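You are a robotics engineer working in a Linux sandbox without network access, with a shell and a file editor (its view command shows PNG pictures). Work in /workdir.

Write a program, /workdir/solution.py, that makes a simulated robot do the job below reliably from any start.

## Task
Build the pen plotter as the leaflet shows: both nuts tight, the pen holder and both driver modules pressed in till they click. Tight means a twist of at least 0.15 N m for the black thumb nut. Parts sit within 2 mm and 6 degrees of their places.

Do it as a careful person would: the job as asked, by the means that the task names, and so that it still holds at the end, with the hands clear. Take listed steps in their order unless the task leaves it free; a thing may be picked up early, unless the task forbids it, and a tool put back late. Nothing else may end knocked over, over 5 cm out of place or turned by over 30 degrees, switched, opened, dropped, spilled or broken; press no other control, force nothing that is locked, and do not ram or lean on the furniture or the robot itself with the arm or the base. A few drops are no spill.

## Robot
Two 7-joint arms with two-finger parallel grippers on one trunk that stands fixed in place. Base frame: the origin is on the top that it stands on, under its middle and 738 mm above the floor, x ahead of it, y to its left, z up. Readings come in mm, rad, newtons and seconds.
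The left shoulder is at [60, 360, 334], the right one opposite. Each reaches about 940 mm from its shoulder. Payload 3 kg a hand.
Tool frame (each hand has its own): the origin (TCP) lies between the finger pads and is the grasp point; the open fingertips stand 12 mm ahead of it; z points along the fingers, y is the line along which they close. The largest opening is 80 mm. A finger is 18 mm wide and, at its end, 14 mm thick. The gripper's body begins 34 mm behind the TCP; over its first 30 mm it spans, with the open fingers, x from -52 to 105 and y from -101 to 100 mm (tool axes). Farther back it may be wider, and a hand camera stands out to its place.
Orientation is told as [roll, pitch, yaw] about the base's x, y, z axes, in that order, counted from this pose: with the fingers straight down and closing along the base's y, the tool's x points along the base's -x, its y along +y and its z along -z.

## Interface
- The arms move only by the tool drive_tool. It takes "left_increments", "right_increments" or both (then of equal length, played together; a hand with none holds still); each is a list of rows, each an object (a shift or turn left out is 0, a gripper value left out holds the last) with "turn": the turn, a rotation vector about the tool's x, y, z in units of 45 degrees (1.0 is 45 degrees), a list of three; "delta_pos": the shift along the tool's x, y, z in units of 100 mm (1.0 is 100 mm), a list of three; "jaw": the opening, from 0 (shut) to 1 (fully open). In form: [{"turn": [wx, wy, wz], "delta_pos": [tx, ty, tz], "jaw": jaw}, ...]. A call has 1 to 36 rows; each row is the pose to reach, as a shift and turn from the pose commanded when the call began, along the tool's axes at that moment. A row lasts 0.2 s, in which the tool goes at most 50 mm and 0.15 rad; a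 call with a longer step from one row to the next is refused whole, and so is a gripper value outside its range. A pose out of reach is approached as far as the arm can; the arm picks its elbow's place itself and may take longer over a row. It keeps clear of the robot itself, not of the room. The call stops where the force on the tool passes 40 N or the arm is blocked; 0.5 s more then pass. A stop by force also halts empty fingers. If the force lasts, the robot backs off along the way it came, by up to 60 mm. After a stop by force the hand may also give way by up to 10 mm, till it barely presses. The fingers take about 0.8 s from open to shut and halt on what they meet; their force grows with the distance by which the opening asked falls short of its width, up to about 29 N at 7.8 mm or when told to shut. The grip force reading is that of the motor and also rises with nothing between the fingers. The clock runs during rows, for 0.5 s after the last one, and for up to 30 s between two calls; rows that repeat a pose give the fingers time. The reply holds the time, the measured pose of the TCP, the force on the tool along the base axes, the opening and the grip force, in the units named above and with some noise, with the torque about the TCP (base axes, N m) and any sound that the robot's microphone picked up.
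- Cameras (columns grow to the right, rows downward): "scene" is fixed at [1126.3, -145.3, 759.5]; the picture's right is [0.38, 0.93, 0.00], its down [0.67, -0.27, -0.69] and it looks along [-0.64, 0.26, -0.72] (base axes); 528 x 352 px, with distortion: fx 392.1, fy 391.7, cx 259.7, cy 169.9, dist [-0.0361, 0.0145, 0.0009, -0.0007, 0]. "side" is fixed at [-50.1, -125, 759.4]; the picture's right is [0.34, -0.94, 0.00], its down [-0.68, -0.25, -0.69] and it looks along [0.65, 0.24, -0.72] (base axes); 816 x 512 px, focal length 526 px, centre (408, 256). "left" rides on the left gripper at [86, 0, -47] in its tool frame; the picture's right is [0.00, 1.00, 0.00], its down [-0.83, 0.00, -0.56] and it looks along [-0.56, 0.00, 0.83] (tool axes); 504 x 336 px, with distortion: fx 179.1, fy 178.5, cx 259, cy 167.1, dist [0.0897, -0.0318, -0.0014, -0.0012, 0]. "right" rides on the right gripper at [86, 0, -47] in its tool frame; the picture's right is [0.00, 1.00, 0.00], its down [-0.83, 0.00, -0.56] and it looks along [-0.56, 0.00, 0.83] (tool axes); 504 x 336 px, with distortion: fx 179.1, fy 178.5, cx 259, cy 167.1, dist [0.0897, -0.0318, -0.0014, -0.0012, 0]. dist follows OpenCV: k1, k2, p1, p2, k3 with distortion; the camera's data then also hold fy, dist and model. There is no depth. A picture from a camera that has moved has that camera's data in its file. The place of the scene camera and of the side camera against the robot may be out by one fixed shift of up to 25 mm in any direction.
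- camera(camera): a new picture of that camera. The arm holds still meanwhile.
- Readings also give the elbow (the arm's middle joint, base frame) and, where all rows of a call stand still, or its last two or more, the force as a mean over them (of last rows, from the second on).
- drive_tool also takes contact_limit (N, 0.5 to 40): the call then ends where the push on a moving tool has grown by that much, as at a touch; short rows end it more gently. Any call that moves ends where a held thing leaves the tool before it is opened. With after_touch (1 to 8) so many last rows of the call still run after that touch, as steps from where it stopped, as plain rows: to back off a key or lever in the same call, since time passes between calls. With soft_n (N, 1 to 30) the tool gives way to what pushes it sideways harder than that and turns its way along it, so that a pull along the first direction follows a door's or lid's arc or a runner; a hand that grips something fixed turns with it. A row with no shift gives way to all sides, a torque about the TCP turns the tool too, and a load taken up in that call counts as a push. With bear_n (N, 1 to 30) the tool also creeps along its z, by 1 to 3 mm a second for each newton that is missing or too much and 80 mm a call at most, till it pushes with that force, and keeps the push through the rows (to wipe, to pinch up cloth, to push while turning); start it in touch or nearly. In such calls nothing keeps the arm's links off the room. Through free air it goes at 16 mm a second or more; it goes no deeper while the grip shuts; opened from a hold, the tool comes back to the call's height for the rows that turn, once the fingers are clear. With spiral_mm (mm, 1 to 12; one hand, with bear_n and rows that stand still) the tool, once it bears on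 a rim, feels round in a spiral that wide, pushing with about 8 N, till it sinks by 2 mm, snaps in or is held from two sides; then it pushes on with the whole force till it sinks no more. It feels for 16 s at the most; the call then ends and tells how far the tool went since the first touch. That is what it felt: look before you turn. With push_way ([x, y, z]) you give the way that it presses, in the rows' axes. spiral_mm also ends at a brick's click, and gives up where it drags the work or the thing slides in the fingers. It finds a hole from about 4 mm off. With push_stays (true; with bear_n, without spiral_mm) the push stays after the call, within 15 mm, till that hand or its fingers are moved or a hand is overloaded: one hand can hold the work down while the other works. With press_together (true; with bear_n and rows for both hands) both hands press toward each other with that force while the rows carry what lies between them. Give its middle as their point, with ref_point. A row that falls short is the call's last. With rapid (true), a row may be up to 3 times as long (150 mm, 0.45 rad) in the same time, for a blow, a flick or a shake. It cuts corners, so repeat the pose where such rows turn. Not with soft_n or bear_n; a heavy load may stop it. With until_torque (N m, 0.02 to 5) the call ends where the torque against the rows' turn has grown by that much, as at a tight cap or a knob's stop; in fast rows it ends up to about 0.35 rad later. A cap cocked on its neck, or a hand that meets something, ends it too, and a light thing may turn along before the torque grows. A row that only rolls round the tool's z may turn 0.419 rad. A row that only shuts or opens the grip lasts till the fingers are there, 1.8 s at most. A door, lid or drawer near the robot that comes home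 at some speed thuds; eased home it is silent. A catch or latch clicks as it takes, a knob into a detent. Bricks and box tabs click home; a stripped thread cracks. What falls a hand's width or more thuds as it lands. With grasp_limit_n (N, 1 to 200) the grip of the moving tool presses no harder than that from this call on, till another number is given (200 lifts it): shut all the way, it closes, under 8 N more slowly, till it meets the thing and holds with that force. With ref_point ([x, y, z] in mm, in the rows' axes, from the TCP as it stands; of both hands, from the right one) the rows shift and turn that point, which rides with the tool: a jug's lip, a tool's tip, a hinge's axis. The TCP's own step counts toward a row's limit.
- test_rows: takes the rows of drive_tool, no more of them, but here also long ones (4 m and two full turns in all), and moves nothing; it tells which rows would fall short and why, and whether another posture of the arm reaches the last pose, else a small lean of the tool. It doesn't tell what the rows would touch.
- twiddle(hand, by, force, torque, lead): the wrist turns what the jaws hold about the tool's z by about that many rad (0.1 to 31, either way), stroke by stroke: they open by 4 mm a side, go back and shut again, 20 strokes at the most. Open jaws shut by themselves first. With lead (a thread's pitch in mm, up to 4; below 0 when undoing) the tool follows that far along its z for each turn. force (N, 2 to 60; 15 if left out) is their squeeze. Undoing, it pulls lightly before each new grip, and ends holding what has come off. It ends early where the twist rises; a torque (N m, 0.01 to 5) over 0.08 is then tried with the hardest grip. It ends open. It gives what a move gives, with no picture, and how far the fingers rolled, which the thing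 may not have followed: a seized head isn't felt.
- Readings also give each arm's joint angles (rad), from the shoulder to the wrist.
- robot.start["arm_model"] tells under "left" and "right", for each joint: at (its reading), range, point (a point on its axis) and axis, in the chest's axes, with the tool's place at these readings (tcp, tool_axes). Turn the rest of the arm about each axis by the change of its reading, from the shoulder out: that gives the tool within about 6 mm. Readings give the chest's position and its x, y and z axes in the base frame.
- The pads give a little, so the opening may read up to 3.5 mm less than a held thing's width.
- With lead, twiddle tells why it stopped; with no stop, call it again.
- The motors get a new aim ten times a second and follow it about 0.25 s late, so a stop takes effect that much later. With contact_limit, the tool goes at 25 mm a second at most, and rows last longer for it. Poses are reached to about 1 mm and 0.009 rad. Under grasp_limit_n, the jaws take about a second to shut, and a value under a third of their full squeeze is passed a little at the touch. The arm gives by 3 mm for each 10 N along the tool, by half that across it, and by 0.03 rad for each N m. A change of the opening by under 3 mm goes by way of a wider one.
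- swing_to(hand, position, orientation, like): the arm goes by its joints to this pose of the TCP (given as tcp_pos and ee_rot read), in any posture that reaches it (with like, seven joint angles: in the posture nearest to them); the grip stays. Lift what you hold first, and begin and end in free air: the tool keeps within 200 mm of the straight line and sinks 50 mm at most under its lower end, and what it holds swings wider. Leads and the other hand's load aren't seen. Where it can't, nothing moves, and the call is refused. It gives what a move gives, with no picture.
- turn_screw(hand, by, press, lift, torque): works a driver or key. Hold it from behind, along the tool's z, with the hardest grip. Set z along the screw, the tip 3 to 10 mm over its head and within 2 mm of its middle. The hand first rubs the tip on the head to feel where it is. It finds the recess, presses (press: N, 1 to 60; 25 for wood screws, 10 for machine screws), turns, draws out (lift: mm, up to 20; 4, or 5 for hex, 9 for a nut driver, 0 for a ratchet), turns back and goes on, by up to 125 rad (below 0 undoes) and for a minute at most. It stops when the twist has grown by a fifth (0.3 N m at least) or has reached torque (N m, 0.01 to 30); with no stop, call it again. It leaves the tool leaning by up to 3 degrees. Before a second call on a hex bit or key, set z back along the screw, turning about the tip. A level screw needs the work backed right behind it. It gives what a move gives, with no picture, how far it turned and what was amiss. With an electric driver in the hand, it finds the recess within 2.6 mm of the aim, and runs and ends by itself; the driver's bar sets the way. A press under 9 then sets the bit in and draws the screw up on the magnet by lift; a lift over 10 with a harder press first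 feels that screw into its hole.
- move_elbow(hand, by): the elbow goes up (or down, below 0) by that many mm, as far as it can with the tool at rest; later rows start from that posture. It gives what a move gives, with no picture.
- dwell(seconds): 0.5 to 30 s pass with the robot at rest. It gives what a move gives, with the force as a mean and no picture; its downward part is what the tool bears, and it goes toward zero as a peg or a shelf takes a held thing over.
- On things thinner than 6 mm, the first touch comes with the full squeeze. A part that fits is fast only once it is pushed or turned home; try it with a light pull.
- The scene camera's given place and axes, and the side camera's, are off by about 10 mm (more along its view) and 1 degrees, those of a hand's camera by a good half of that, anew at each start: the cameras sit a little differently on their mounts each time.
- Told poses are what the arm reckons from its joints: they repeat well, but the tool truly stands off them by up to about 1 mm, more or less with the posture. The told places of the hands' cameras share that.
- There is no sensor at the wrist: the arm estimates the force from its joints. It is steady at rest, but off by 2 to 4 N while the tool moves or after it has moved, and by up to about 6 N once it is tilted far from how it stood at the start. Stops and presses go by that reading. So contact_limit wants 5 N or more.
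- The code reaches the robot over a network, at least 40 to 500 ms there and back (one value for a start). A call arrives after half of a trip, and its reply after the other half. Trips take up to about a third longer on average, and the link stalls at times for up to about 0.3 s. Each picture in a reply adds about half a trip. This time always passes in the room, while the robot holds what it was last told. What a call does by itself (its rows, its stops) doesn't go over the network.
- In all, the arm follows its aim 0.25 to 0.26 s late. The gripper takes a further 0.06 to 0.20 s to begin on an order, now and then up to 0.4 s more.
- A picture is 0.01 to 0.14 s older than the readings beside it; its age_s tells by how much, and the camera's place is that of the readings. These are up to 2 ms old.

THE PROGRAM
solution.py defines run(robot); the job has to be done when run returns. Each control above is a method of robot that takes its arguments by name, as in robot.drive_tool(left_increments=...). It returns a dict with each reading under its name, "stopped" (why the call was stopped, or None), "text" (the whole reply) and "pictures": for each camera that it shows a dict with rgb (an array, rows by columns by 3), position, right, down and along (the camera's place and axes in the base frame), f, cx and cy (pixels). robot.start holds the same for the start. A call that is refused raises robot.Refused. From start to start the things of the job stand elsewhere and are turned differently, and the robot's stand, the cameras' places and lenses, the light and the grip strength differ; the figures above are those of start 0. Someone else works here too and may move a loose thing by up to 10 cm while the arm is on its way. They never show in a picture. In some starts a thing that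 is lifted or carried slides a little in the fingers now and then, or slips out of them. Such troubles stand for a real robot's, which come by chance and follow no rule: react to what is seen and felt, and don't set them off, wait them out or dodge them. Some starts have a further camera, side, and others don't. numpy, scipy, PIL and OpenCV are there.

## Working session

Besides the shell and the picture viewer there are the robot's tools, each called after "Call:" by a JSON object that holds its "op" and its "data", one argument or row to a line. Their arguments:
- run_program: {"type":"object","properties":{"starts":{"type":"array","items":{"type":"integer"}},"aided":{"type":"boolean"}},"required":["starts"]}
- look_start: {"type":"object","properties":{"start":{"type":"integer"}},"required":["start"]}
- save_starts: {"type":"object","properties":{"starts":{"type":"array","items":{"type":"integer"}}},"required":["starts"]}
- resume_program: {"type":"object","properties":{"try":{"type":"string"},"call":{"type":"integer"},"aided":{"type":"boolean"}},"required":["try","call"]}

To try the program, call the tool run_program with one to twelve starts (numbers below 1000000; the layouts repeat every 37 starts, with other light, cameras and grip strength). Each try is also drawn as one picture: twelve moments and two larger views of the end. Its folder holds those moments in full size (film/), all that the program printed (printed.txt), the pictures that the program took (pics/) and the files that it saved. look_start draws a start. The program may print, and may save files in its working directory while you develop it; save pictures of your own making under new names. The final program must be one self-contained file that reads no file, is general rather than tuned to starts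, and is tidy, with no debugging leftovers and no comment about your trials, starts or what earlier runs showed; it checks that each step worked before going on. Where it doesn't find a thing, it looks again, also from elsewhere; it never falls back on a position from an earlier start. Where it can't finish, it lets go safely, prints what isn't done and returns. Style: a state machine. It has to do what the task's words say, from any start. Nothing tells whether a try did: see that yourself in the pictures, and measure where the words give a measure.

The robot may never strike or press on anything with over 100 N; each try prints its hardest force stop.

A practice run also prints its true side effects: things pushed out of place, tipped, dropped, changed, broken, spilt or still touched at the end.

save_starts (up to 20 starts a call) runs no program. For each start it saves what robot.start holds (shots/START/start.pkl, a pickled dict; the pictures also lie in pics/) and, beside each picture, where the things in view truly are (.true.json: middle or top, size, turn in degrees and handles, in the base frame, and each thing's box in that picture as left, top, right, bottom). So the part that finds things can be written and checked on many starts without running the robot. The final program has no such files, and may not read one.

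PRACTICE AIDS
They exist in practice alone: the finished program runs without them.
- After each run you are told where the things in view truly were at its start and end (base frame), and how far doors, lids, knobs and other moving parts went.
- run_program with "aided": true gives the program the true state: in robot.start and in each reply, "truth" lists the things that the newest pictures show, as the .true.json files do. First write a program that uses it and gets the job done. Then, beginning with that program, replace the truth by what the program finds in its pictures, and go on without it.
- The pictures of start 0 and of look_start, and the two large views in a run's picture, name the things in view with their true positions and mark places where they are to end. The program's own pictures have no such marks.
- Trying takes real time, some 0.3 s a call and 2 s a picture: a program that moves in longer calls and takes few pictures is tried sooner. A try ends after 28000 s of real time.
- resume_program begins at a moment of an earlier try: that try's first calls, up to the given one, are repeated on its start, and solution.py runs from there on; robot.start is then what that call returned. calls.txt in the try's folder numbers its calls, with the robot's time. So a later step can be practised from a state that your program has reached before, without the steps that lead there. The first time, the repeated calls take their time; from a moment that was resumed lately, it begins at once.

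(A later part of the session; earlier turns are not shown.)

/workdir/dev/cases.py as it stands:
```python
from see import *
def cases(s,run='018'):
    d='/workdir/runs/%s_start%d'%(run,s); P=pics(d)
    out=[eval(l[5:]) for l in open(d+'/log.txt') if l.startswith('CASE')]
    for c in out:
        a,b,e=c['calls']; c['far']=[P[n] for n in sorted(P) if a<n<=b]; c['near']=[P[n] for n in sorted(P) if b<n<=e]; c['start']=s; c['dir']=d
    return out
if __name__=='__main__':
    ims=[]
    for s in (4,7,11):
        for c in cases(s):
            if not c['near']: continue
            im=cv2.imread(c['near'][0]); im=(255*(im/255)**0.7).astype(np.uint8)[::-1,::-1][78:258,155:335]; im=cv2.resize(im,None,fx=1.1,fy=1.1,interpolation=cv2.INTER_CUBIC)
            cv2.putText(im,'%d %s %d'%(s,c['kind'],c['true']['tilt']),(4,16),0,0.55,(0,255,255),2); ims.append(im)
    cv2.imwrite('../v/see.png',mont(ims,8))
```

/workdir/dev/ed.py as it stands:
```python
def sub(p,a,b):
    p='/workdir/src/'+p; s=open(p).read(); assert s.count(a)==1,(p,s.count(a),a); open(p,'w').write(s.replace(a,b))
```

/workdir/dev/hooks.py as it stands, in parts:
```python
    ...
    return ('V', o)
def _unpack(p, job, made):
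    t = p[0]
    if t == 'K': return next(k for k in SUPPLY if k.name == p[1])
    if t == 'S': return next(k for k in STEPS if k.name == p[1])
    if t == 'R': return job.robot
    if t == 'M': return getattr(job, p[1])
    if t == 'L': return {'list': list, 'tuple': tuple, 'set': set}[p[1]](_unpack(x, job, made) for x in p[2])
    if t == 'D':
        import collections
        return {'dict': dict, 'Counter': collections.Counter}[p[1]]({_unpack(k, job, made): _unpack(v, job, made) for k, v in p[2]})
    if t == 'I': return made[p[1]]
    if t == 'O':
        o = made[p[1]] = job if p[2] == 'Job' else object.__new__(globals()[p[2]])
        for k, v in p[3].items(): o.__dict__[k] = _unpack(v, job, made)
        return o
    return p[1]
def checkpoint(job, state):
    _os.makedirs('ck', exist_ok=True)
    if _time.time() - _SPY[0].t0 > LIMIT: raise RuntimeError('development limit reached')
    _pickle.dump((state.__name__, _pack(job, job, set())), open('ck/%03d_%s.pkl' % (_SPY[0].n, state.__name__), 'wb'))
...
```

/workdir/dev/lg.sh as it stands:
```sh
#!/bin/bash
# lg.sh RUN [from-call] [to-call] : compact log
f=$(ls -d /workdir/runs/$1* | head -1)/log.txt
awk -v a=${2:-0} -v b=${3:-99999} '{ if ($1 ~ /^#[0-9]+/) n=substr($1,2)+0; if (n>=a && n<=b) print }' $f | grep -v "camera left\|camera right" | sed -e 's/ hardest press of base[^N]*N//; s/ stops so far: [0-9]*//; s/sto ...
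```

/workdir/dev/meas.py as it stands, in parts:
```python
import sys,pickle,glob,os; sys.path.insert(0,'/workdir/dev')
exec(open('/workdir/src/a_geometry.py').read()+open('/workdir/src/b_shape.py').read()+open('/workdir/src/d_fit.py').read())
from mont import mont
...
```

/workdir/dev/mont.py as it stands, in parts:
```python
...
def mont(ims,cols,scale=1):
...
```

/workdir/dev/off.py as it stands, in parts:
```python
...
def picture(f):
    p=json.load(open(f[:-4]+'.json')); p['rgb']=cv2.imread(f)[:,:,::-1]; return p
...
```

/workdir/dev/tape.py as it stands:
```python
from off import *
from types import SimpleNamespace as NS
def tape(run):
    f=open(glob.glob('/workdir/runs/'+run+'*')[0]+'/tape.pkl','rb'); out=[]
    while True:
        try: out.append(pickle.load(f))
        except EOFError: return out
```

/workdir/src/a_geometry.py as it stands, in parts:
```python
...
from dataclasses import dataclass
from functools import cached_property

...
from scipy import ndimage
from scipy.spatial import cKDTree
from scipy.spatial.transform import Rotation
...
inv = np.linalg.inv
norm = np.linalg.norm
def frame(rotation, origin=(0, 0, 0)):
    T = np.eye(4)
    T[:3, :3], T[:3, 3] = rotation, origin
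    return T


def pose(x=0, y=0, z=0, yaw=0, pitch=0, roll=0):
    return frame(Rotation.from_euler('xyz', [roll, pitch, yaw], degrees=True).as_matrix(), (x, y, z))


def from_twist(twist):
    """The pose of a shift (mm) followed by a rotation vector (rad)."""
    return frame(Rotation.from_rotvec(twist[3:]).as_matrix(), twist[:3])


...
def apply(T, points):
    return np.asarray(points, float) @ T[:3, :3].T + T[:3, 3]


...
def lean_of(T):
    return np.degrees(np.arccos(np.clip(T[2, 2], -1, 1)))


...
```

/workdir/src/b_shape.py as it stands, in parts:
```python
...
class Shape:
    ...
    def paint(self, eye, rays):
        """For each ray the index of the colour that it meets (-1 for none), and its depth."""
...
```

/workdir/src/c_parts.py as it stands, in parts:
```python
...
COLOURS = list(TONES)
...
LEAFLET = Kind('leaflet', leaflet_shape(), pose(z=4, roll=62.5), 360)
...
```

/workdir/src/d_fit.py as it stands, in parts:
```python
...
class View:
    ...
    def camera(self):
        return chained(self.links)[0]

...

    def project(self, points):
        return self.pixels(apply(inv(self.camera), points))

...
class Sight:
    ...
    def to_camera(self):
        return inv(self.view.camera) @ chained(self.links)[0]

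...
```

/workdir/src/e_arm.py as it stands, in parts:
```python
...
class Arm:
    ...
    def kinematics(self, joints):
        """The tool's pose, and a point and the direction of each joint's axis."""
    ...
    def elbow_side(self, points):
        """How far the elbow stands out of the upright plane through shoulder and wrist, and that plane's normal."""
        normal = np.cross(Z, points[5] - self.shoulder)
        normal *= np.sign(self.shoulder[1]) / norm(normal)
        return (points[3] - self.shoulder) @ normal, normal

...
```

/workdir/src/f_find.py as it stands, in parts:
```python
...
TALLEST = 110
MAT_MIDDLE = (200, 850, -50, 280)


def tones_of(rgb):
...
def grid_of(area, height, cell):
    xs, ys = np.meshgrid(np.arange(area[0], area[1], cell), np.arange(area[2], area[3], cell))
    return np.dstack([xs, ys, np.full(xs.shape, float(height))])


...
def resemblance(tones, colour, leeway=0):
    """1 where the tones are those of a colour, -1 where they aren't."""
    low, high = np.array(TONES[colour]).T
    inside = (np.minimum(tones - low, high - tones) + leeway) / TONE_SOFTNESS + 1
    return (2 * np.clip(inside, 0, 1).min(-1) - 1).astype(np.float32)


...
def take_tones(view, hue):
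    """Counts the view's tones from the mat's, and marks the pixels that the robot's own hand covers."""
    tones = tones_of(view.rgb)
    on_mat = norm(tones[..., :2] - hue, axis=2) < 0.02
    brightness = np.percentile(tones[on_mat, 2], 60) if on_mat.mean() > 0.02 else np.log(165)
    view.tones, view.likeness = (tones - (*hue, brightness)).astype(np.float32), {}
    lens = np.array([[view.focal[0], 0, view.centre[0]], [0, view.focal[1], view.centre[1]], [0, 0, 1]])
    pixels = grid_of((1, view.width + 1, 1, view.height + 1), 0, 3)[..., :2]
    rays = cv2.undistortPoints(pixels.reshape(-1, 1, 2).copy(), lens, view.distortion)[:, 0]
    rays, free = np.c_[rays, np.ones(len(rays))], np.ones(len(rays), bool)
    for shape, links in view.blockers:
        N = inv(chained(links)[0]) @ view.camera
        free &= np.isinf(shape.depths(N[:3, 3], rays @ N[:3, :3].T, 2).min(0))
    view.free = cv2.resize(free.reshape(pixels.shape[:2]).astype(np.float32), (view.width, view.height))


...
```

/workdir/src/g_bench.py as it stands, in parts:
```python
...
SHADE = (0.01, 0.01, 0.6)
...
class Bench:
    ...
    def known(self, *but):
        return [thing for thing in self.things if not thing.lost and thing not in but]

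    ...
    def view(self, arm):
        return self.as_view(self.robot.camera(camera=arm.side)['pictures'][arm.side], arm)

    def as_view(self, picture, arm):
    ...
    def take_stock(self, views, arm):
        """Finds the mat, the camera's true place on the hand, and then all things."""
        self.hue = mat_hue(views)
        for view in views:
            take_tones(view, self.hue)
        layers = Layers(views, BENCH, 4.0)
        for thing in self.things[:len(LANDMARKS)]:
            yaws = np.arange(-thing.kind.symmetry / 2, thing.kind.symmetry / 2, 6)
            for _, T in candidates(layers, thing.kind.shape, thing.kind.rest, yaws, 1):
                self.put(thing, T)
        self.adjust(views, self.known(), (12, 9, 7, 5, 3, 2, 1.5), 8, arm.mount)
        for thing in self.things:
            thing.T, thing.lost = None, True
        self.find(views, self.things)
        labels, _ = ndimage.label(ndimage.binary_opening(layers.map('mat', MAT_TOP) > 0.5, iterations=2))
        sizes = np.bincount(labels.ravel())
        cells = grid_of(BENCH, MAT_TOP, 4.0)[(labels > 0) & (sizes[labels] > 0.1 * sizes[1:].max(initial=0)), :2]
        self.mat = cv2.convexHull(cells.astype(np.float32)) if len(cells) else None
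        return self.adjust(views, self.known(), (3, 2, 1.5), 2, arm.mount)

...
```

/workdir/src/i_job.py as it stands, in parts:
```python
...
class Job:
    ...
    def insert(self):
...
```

View /workdir/v/see.png

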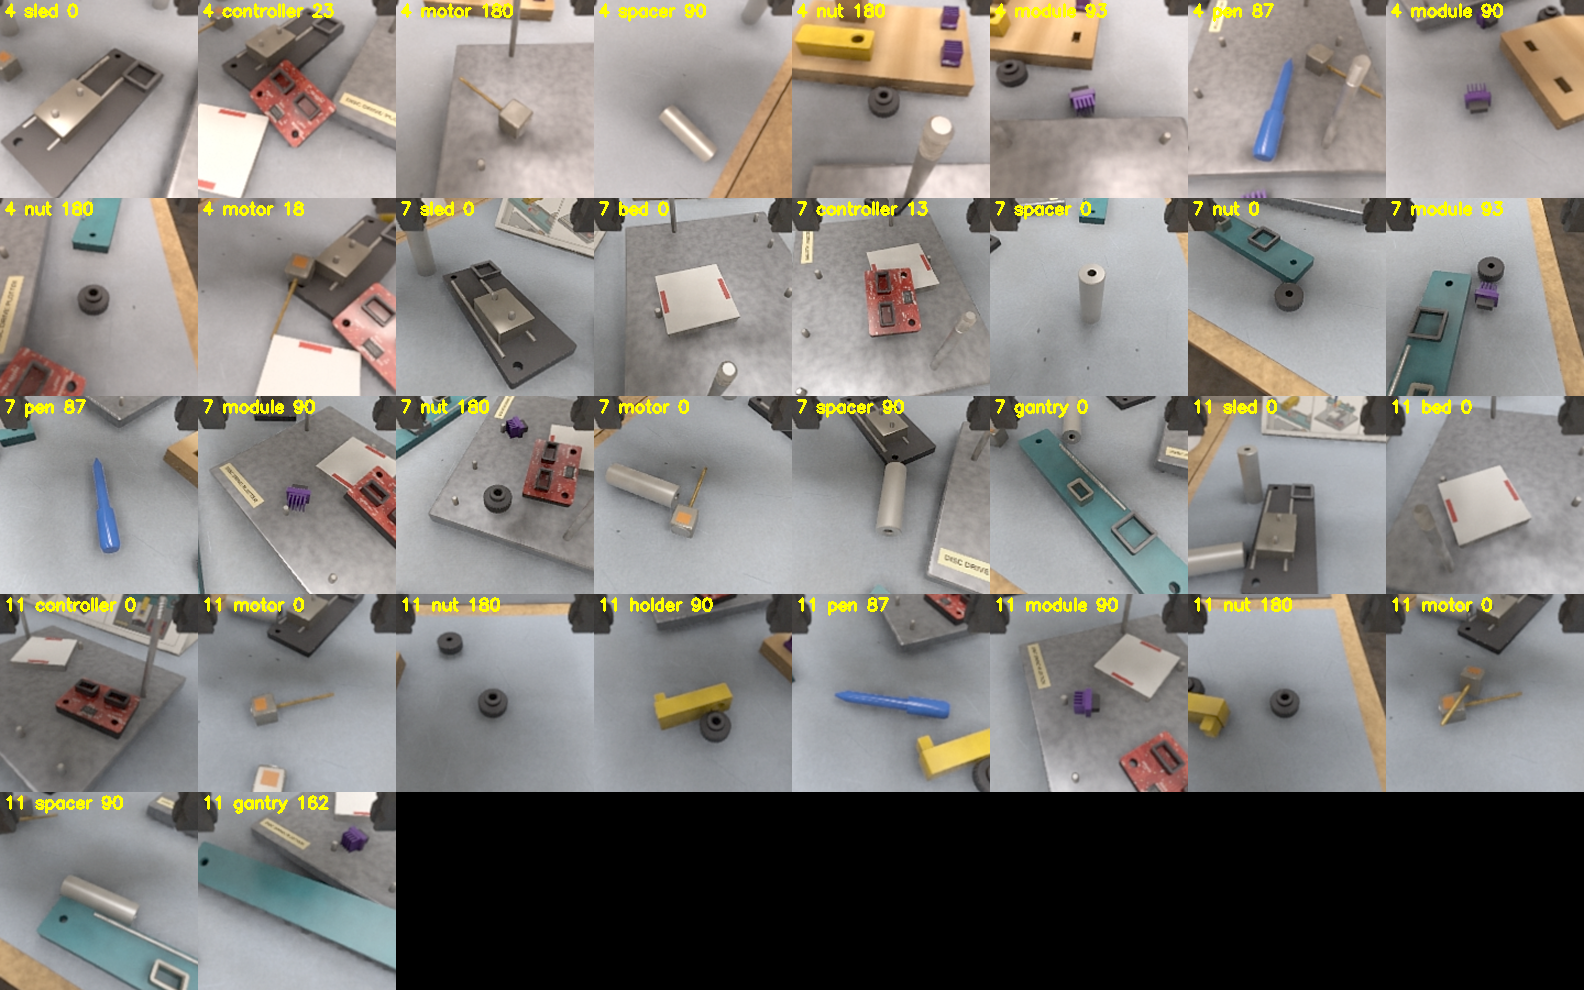

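```bash
cd /workdir; for s in 4 7 11; do echo "## $s"; dev/lg.sh 018_start$s | grep -v "TRUE\|check" | grep -B5 "TROUBLE" | sed -e 's/the force on the tool passed.*/FORCE/; s/stopped in row/row/' | cut -c1-170; done; cd dev; python3 - <<'E'
from tape import *
T=tape('018_start4')
for n in range(170,178):
    r=T[n][2]
    if isinstance(r,dict) and 'left_elbow' in r: print(n,T[n][0],r['left_elbow'],r['left_joint angles'],r['left_tcp_pos'])
E
```

```text
## 4
 #173 t=455 left=3 [319.4 240. 204.6] [-7.9 32.1 -93.9] F [1. -0.5 -0.6] gap 79.9
 #174 t=460 left=19 [376.8 240.2 222.4] [0.1 14.9 0.] F [0.6 -1.2 0.5] gap 79.9
 elbow 32 [0.61 -0.34 -0.29 2.69 -0.01 1.02 0.35]
 #176 t=467 left=27 [377. 240.8 222.3] [-0.1 -6.5 -130.] F [0.4 0.3 0.9] gap 79.9 the left forearm leant on something, up to 37 N row 25 (left hand): the arm was blocked 
 #177 t=469 left=3 [376.6 240.2 222.2] [-0.2 -5. -120.] F [0.5 -0.6 0.] gap 79.9
TROUBLE the left arm met something: row 25 (left hand): the arm was blocked (forearm on something outside); the commanded pose is now the measured one
--
 elbow 126 [1.4 -0.54 -0.81 2.82 -0.2 0.68 -1.29]
 #289 t=733 move_elbow hand=left by=200 [328.6 109.4 222.9] [0.4 -15.2 -120.2] F [0.3 0.4 0.2] gap 79.5 left hand out of reach, approached as far as the arm can: row 1
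 #290 t=737 left=16 [349.4 31.2 221.3] [-0.1 -15.3 150.2] F [1.5 0.7 0.] gap 79.5
 elbow 8 [1.49 -0.04 -0.66 2.38 0.06 1.05 -2.87]
 #292 t=740 left=11 [43.2 -10.8 137.] [0. -1.2 122.3] F [1.5 0.1 0.1] gap 79.5 left hand out of reach, approached as far as the arm can: row 9 (row 9: the arm would meet 
TROUBLE the left hand did not arrive
--
 #295 t=749 left=24 [413.3 -39.2 143.2] [0. -0.5 -80.3] F [-1.2 -0.2 -0.9] gap 79.5
 #296 t=752 left=13 [589.5 -53.4 123.7] [0.1 0.1 -5.2] F [0.6 -0.5 0.2] gap 79.5
 elbow -88 [1.24 0.76 -0.67 1.69 0.58 0.9 0.23]
NOTE lost
 #298 t=759 left=28 cl=6.0 [589.3 -52.5 27.3] [0.2 0.1 -5.3] F [0.5 0.6 0.6] gap 79.5 TOUCH 27
TROUBLE the fingers met something on their way down
## 7
 #184 t=430 left=24 [733.4 232.2 126.9] [0.3 24. 69.6] F [-3.1 1.4 1.9] gap 79.9
 #185 t=432 left=6 [744.2 253.1 126.7] [-0.3 26. 95.2] F [-0.8 1.2 0.7] gap 79.9
 elbow -65 [0.49 0.75 -0.51 1.64 0.99 1. 1.14]
NOTE lost
 #187 t=437 left=23 cl=6.0 [744.1 254.1 52.3] [-0.5 26. 95.2] F [-0.4 1.6 1.2] gap 79.9 TOUCH 21
TROUBLE the fingers met something on their way down
## 11
 #116 t=271 left=12 [245.4 129.8 127.2] [0.2 25.8 -30.] F [-0.2 -0.5 0.2] gap 80.2
 elbow 18 [1.39 -0.1 -0.57 2.76 0.09 0.9 0.23]
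NOTE lost
 #118 t=275 left=17 cl=6.0 [245.5 128.9 63.1] [0.2 25.9 -29.9] F [-0.4 0.7 0.3] gap 80.2
 #119 t=277 left=1 [245.5 128.9 63.1] [-0.2 25.9 -30.2] F [-1.3 1.4 0.8] gap 0.0
TROUBLE the fingers closed to 0 mm
--
 #145 t=339 left=24 [775.3 119.3 126.6] [0.1 -0.3 -51.9] F [-0.2 0.4 0.4] gap 79.8
 #146 t=344 left=22 [787.6 168.1 124.] [0. 0.3 85.5] F [-0.7 -0.2 0.1] gap 79.8
 elbow -45 [0.55 0.94 -0.43 1.24 0.4 1.04 1.56]
NOTE lost
 #148 t=350 left=22 cl=6.0 [787.1 167.8 44.4] [0.2 0.2 86.] F [-0.1 1.1 1.9] gap 79.8 TOUCH 22
TROUBLE the fingers met something on their way down
170 drive_tool [79.0, 365.0, 659.6] [0.841, -0.223, -0.211, 2.787, -0.482, 1.079, -0.613] [319.5, 240.2, 164.7]
172 drive_tool [79.0, 365.0, 659.6] [0.841, -0.222, -0.211, 2.787, -0.482, 1.079, -0.613] [319.5, 240.2, 164.5]
173 drive_tool [52.9, 391.1, 659.1] [0.84, -0.335, -0.194, 2.763, -0.457, 1.21, -0.653] [319.4, 240.0, 204.6]
174 drive_tool [47.0, 397.1, 658.1] [0.606, -0.344, -0.288, 2.695, -0.012, 1.025, 0.354] [376.8, 240.2, 222.4]
176 drive_tool [32.9, 477.9, 637.1] [0.913, -0.552, -0.654, 2.829, -0.298, 0.833, -1.719] [377.0, 240.8, 222.3]
177 drive_tool [26.1, 471.1, 638.9] [0.864, -0.548, -0.595, 2.847, -0.295, 0.805, -1.543] [376.6, 240.2, 222.2]
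```

```bash
cd /workdir/dev; export OMP_NUM_THREADS=1 OPENBLAS_NUM_THREADS=1; cat > ik.py <<'E'
from tape import *
data=[]
for run in ('018_start4','018_start7','018_start11','015_start3','017_start5'):
    T=tape(run); A=Arm(NS(start=T[0][2]),'left'); prev=T[0][2]
    for name,kw,rep in T[1:]:
        if not isinstance(rep,dict) or 'left_joint angles' not in rep: continue
        if name=='drive_tool' and 'left_increments' in kw and len(kw['left_increments'])>3 and not rep['stopped'] and 'out of reach' not in rep['text']:
            data.append((A,np.array(prev['left_joint angles']),kw['left_increments'],np.array(rep['left_joint angles'])))
        prev=rep
print(len(data))
def simulate(A,q,rows,k,q0,W,sub=1):
    T0=A.kinematics(q)[0]; ys=[]
    for r in rows:
        G=T0@from_twist(np.r_[np.array(r['delta_pos'])*100,np.array(r['turn'])*np.pi/4])
        for it in range(3):
            Tt,p,a=A.kinematics(q); e=np.r_[G[:3,3]-Tt[:3,3],200*Rotation.from_matrix(G[:3,:3]@Tt[:3,:3].T).as_rotvec()]
            J=np.vstack([np.cross(a,Tt[:3,3]-p).T,200*a.T]); P=(W[:,None]*J.T)@inv((J*W)@J.T+1*np.eye(6))
            q=q+P@e+((np.eye(7)-P@J)@(k*(q0-q)) if it==0 else 0)
    return q
def side(A,q): return A.elbow_side(A.kinematics(q)[1])[0]
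if __name__=='__main__':
    D=data[::5]; tr=np.array([side(A,e) for A,q,r,e in D]); st=np.array([side(A,q) for A,q,r,e in D])
    print('side sd',tr.std(),'change sd',(tr-st).std())
    for k in (0,0.02,0.1,0.4):
      for nm in ('start','mid'):
        pr=np.array([side(A,simulate(A,q,r,k,A.model_joints if nm=='start' else A.limits.mean(1),np.ones(7))) for A,q,r,e in D])
        print(k,nm,'rms %.1f'%np.sqrt(((pr-tr)**2).mean()),'max %.0f'%np.abs(pr-tr).max(),flush=True)
        if k==0: break
E
time python3 ik.py
```

```text
607
side sd 30.34664183900082 change sd 25.749304338493953
0 start rms 2.8 max 19
0.02 start rms 11.8 max 36
0.02 mid rms 9.8 max 28
0.1 start rms 28.7 max 81
0.1 mid rms 24.2 max 66
0.4 start rms 35.3 max 101
0.4 mid rms 30.7 max 95
real	0m12.387s
user	0m12.298s
sys	0m0.084s
```

```bash
cd /workdir; cat > src/f_hunt.py <<'E'
# ----------------------------------------------------------------------------
# Hunting: a part that has fallen may lie any way up, so many poses are bred against the pictures' colours
# ----------------------------------------------------------------------------

SILHOUETTE_POINTS = 70
BROOD = 24
GENERATIONS = ((400, 7.0), (250, 5.0), (160, 4.0), (110, 3.0), (80, 2.2), (60, 1.6), (50, 1.2), (40, 0.8), (40, 0.5))


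def sphere(count):
    """Directions spread evenly over all sides."""
    height = 1 - (2 * np.arange(count) + 1) / count
    angle = np.pi * (3 - np.sqrt(5)) * np.arange(count)
    return np.c_[np.sqrt(1 - height ** 2)[:, None] * np.c_[np.cos(angle), np.sin(angle)], height]


SIDES = sphere(160)


@cache
def silhouettes(kind):
    """For each side that a part may be seen from: points (from its middle) that fill its outline, colours, area."""
    random, points, colours, areas = np.random.default_rng(0), [], [], []
    for side in SIDES:
        axes = np.linalg.svd((kind.cloud - kind.middle) @ (np.eye(3) - np.outer(side, side)), False)[2][:2]
        flat = (kind.cloud - kind.middle) @ axes.T
        eye = kind.middle + 2000 * side
        rays = random.uniform(flat.min(0), flat.max(0), (12 * SILHOUETTE_POINTS, 2)) @ axes - 2000 * side
        colour, depth = kind.shape.paint(eye, rays)
        hit = np.resize(np.flatnonzero(colour >= 0), SILHOUETTE_POINTS)
        points.append(eye + rays[hit] * depth[hit, None] - kind.middle)
        colours.append(colour[hit])
        areas.append(np.ptp(flat, axis=0).prod() * (colour >= 0).mean())
    return np.array(points, np.float32), np.array(colours), np.array(areas) / np.mean(areas)


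class Clues:
    """For one view, where the colours of a part show and the things that are known don't account for them."""

    def __init__(self, view, kind, known, mat):
        self.view, self.to_camera = view, inv(view.camera).astype(np.float32)
        eye, rays = view.camera[:3, 3], view.rays(2) @ view.camera[:3, :3].T
        size = (view.height + 1) // 2, (view.width + 1) // 2
        self.depth = np.where(rays[:, 2] < -0.05, -(eye[2] + 2) / rays[:, 2], 1e4)
        ground = eye[:2] + rays[:, :2] * self.depth[:, None]
        off_mat = (ground @ mat.equations[:, :2].T + mat.equations[:, 2]).max(1)
        expected = np.where(off_mat < 0, COLOURS.index('mat'), COLOURS.index('wood'))
        ignored = off_mat > OFF_MAT
        for thing in known:
            N, way = inv(thing.T), thing.middle - eye
            near = np.flatnonzero(norm(np.cross(rays, way), axis=1) < 0.9 * thing.kind.size * norm(rays, axis=1))
            colour, depth = thing.kind.shape.paint(apply(N, eye), rays[near] @ N[:3, :3].T)
            front = depth < self.depth[near]
            expected[near[front]], self.depth[near[front]] = colour[front], depth[front]
            ignored[near[front]] = thing.kind is LEAFLET
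        self.depth = self.depth.reshape(size)

        def grown(cells):
            cells = cv2.dilate(cells.reshape(size).astype(np.uint8), np.ones((3, 3)))
            return cv2.resize(cells, (view.width, view.height), interpolation=cv2.INTER_NEAREST) > 0
        brightness = np.clip(60 * view.tones[..., 2] + 180, 0, 255).astype(np.uint8)
        plain = cv2.absdiff(brightness, cv2.medianBlur(brightness, 45)) < 7
        explained = grown(ignored)
        for index in np.unique(expected):
            name = COLOURS[index]
            alike = resemblance(view.tones, name, (0, 0, 0) if name == 'mat' else SHADE) > -0.5
            explained |= grown(expected == index) & alike & (plain if name == 'steel' else True)
        self.palette = np.unique(silhouettes(kind)[1])
        maps = [resemblance(view.tones, COLOURS[index], (0, 0, 0.2)) for index in self.palette]
        self.maps = np.dstack([np.where(m > 0, m * ~explained, 0.6 * m) * view.free for m in maps])

    def blurred(self, blur):
        maps = cv2.GaussianBlur(self.maps, (0, 0), blur).reshape(self.maps.shape)
        return maps

    def read(self, maps, points, layers):
        """The clues at points given in the camera's frame; points out of sight or behind something give none."""
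        uv, inside = self.view.pixels(points)
        u, v = (np.where(inside, uv[..., k] + 0.5, 0).astype(int) for k in (0, 1))
        return maps[v, u, layers] * (inside & (points[..., 2] < self.depth[v // 2, u // 2] + 6))


def hunt(clues, kind, area):
    """Poses of a part within an area that suit the clues, as (score, pose), the best first."""
    random = np.random.default_rng(0)
    points, colours, areas = silhouettes(kind)
    layers = np.searchsorted(clues[0].palette, colours)
    cell = max(3.0, (area[1] - area[0]) / 170)
    cells = np.vstack([grid_of(area, z, cell).reshape(-1, 3) for z in np.arange(4, TALLEST + 20, cell)])
    support = sum(c.read(c.blurred(1.5).max(2, keepdims=True), apply(c.to_camera, cells), 0) for c in clues)
    support = np.maximum(support / len(clues) - cells[:, 2] / 1000, 1e-3) ** 5

    def scores(turns, middles, blur):
        total = 0
        for c in clues:
            side = (np.einsum('nij,ni->nj', turns, c.view.camera[:3, 3] - middles) @ SIDES.T).argmax(1)
            seen = points[side] @ (c.to_camera[:3, :3] @ turns).transpose(0, 2, 1).astype(np.float32)
            seen += apply(c.to_camera, middles)[:, None].astype(np.float32)
            pixel = norm(c.view.camera[:3, 3] - np.median(middles, 0)) / c.view.focal[0]
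            total = total + areas[side] * c.read(c.blurred(max(0.5, blur / pixel)), seen, layers[side]).mean(1)
        return total / len(clues)

    count = GENERATIONS[0][0] * BROOD
    turns = Rotation.random(count, random).as_matrix()
    anchors = points.reshape(-1, 3)[random.integers(points.size // 3, size=count)]
    middles = cells[random.choice(len(cells), count, p=support / support.sum())]
    middles = middles - 0.7 * np.einsum('nij,nj->ni', turns, anchors)
    score = scores(turns, middles, 3)
    levers = np.sqrt((points ** 2).sum(-1).mean() - (points ** 2).mean((0, 1)))
    for count, reach in GENERATIONS:
        best = np.argsort(-score)[:count]
        twists = random.normal(size=(count, BROOD, 6)) * random.uniform(0.1, 1, (count, BROOD, 1))
        twists *= (np.arange(BROOD) > 0)[:, None] * reach * np.r_[0.4 + levers[::-1] * 0 + 0.3, 0.9 / levers]
        stretch = np.maximum(1, points.std((0, 1)) / 12)
        middles = (middles[best, None] + (twists[..., :3] * stretch) @ turns[best].transpose(0, 2, 1)).reshape(-1, 3)
        turns = np.repeat(turns[best], BROOD, 0) @ Rotation.from_rotvec(twists[..., 3:].reshape(-1, 3)).as_matrix()
        score = scores(turns, middles, 0.4 * reach)
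        best = np.arange(count) * BROOD + score.reshape(count, BROOD).argmax(1)
        score, turns, middles = score[best], turns[best], middles[best]
    return [(score[k], frame(turns[k], middles[k]) @ pose(*-kind.middle)) for k in np.argsort(-score)]


E
python3 - <<'E'
import sys; sys.path.insert(0,'dev')
from ed import sub
sub('a_geometry.py','from functools import cached_property','from functools import cache, cached_property')
sub('a_geometry.py','from scipy.spatial import cKDTree','from scipy.spatial import ConvexHull, cKDTree')
sub('f_find.py','''    lens = np.array([[view.focal[0], 0, view.centre[0]], [0, view.focal[1], view.centre[1]], [0, 0, 1]])
    pixels = grid_of((1, view.width + 1, 1, view.height + 1), 0, 3)[..., :2]
    rays = cv2.undistortPoints(pixels.reshape(-1, 1, 2).copy(), lens, view.distortion)[:, 0]
    rays, free = np.c_[rays, np.ones(len(rays))], np.ones(len(rays), bool)
''','''    rays = view.rays(2)
    free = np.ones(len(rays), bool)
''')
sub('f_find.py','''cv2.resize(free.reshape(pixels.shape[:2]).astype(np.float32), (view.width, view.height))''','''cv2.resize(free.reshape((view.height + 1) // 2, -1).astype(np.float32), (view.width, view.height))''')
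sub('d_fit.py','''    def project(self, points):''','''    def rays(self, step):
        """The ray (camera frame) through the middle of each square of `step` pixels, row by row."""
        lens = np.array([[self.focal[0], 0, self.centre[0]], [0, self.focal[1], self.centre[1]], [0, 0, 1]])
        pixels = np.dstack(np.meshgrid(np.arange(0, self.width, step), np.arange(0, self.height, step)))
        rays = cv2.undistortPoints(pixels.reshape(-1, 1, 2) + (step - 1) / 2, lens, self.distortion)[:, 0]
        return np.c_[rays, np.ones(len(rays))]

    def project(self, points):''')
sub('f_find.py','''MAT_MIDDLE = (200, 850, -50, 280)
''','''MAT_MIDDLE = (200, 850, -50, 280)
OFF_MAT = 60
''')
sub('g_bench.py','''        self.mat = cv2.convexHull(cells.astype(np.float32)) if len(cells) else None
''','''        self.mat = ConvexHull(cells) if len(cells) > 100 else None
''')
E
cat > dev/state.py <<'E'
from tape import *
import types as _types
H=open('/workdir/dev/hooks.py').read(); exec(H[H.index('def _unpack'):H.index('def checkpoint')])
def keep_picture(*a): pass
def checkpoint(*a): pass
def load(ck,start=0):
    name,packed=pickle.load(open(ck,'rb'))
    job=Job(NS(start=pickle.load(open('/workdir/shots/%d/start.pkl'%start,'rb')),Refused=KeyError)); _unpack(packed,job,{})
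    if isinstance(job.bench.mat,np.ndarray): job.bench.mat=ConvexHull(job.bench.mat.reshape(-1,2))
    return job
def views_of(job,files,gap=80):
    job.left.gap=gap
    return [job.bench.as_view(picture(f),job.left) for f in files]
E
cat > dev/h1.py <<'E'
from state import *
from cases import cases
s=int(sys.argv[1]); C=cases(s); J=load(glob.glob(C[0]['dir']+'/ck/*')[0]); B=J.bench; ims=[]
for c in C:
    th=B.things[c['index']]; th.lost=True
    if not c['near']: continue
    far=views_of(J,c['far']); near=views_of(J,c['near']); t=c['true']; t0=time.time()
    cl=[Clues(v,th.kind,B.known(),B.mat) for v in far]; x,y=c['xy']
    R=hunt(cl,th.kind,(x-330,x+330,y-330,y+330)); m=apply(R[0][1],th.kind.middle); t1=time.time()
    cl2=[Clues(v,th.kind,B.known(),B.mat) for v in near]; x,y,_=t['centre']
    R2=hunt(cl2,th.kind,(x-50,x+50,y-50,y+50)); T=R2[0][1]
    print(c['kind'],'far %.2f'%R[0][0],m-t['centre'],'%.1fs'%(t1-t0),'near %.2f'%R2[0][0],apply(T,th.kind.middle)-t['centre'],'tilt %.0f/%d'%(lean_of(T),t['tilt']),'%.1fs'%(time.time()-t1),flush=True)
    th.T=T; th.lost=False
    im=np.clip(127+127*cl2[0].maps.max(2),0,255).astype(np.uint8)[::-1,::-1]; ims.append(cv2.cvtColor(np.ascontiguousarray(im),cv2.COLOR_GRAY2BGR)[20:300,80:420])
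cv2.imwrite('../v/h%d.png'%s,mont(ims,5))
E
cd dev; export OMP_NUM_THREADS=1 OPENBLAS_NUM_THREADS=1; (python3 h1.py 4 > /tmp/h4.txt 2>&1 &) ; python3 h1.py 7; sleep 3; cat /tmp/h4.txt
```

```text
sled far 1.35 [ 4.8  -0.04 -9.01] 3.6s near 1.22 [ 3.57 -0.55 -1.75] tilt 10/0 2.6s
bed far 0.80 [0.84 0.31 0.57] 2.7s near 0.24 [ 6.59  0.96 -0.96] tilt 12/0 2.7s
controller far 1.19 [ 0.88 -0.45  0.33] 3.9s near 1.01 [ 1.16 -0.46  0.56] tilt 25/13 2.5s
spacer far 0.66 [ 0.12 -1.05 -0.56] 3.4s near 0.78 [ 0.87  0.45 -0.26] tilt 2/0 2.7s
nut far 1.11 [1.38 1.78 3.46] 3.4s near 1.20 [ 0.74  1.31 -4.22] tilt 8/0 2.6s
module far 0.68 [ 4.54  2.   -4.14] 2.7s near 1.00 [ 1.08  1.21 -0.09] tilt 92/93 2.1s
pen far 1.14 [ 0.48 -0.73 -2.07] 2.8s near 1.09 [ 1.89 -0.63 -0.98] tilt 87/87 1.8s
module far 0.81 [ 1.34 -0.29 -0.03] 3.0s near 0.98 [-0.63 -0.56  0.48] tilt 85/90 2.2s
nut far 1.18 [ 0.8   0.59 -5.71] 2.9s near 1.19 [ 0.39  0.41 -5.69] tilt 5/180 2.1s
motor far 0.88 [-67.02  -0.28 -17.63] 2.8s near 0.91 [-37.46  -8.89   5.87] tilt 160/0 2.2s
spacer far 0.91 [ 1.38 -0.11  0.65] 2.9s near 1.10 [ 0.88 -0.73 -1.65] tilt 87/90 2.6s
gantry far 0.96 [ -3.75  -6.85 -10.17] 3.3s near 1.07 [  0.11  -1.35 -11.16] tilt 169/0 2.1s
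sled far 1.37 [ 0.78  0.34 -1.59] 3.8s near 1.31 [-1.85  1.16 -1.7 ] tilt 15/0 2.9s
controller far 1.15 [ -1.17   2.63 -10.71] 3.1s near 1.06 [-0.73  0.65  0.  ] tilt 25/23 2.4s
motor far 1.00 [-1.26 -0.06 -0.14] 3.4s near 1.00 [-2.13 -0.89 -0.06] tilt 104/180 2.9s
spacer far 1.07 [ 0.05 -0.46  0.98] 3.4s near 1.12 [-0.8   1.02 -4.13] tilt 76/90 2.7s
nut far 0.45 [-270.46 -120.37   10.74] 3.5s near 1.14 [-0.83 -0.06 -5.87] tilt 13/180 2.5s
module far 0.88 [-1.48 -0.1  -2.27] 2.6s near 0.93 [0.7  0.77 0.48] tilt 97/93 2.6s
pen far 1.04 [ 2.05 -1.06  0.09] 3.1s near 1.10 [ 1.66 -1.59 -1.38] tilt 85/87 2.3s
module far 0.74 [-1.6  -0.14 -1.48] 3.0s near 0.88 [ 0.92 -0.44 -2.47] tilt 104/90 2.6s
nut far 1.11 [-0.21  0.08 -5.58] 2.6s near 1.17 [-0.06 -0.38 -6.2 ] tilt 7/180 2.2s
motor far 0.72 [ 97.58 320.1   22.9 ] 2.7s near 0.68 [ 38.54 -41.71 -28.45] tilt 125/18 2.6s
```

View /workdir/v/h7.png

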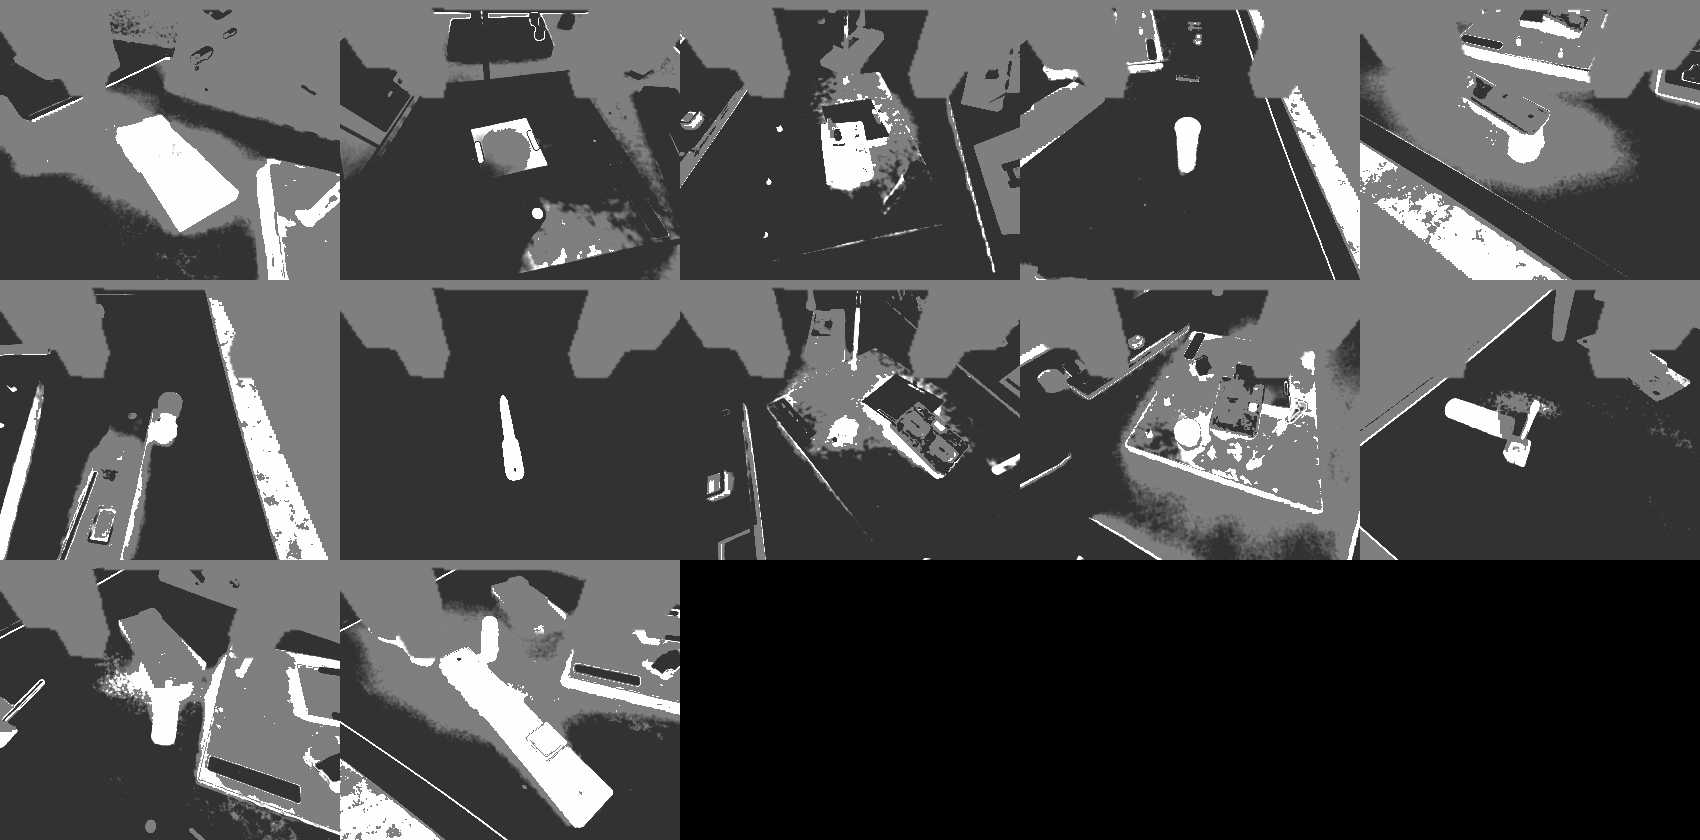

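```bash
cd /workdir/dev; python3 - <<'E'
from cases import *
ims=[]
for s,k,i in ((7,'nut',1),(7,'nut',0),(7,'module',1),(11,'module',0),(7,'module',0),(7,'motor',1),(11,'holder',0),(7,'pen',0)):
    c=[c for c in cases(s) if c['kind']==k][i]
    for f in c['near']:
        h=30 if k in('nut','module') else 60
        im=cv2.imread(f); im=(255*(im/255)**0.55).astype(np.uint8)[::-1,::-1][168-h:168+h,245-h:245+h]; ims.append(cv2.resize(im,(264,264),interpolation=cv2.INTER_CUBIC))
cv2.imwrite('../v/see.png',mont(ims,6))
E
```

```text
(no output)
```

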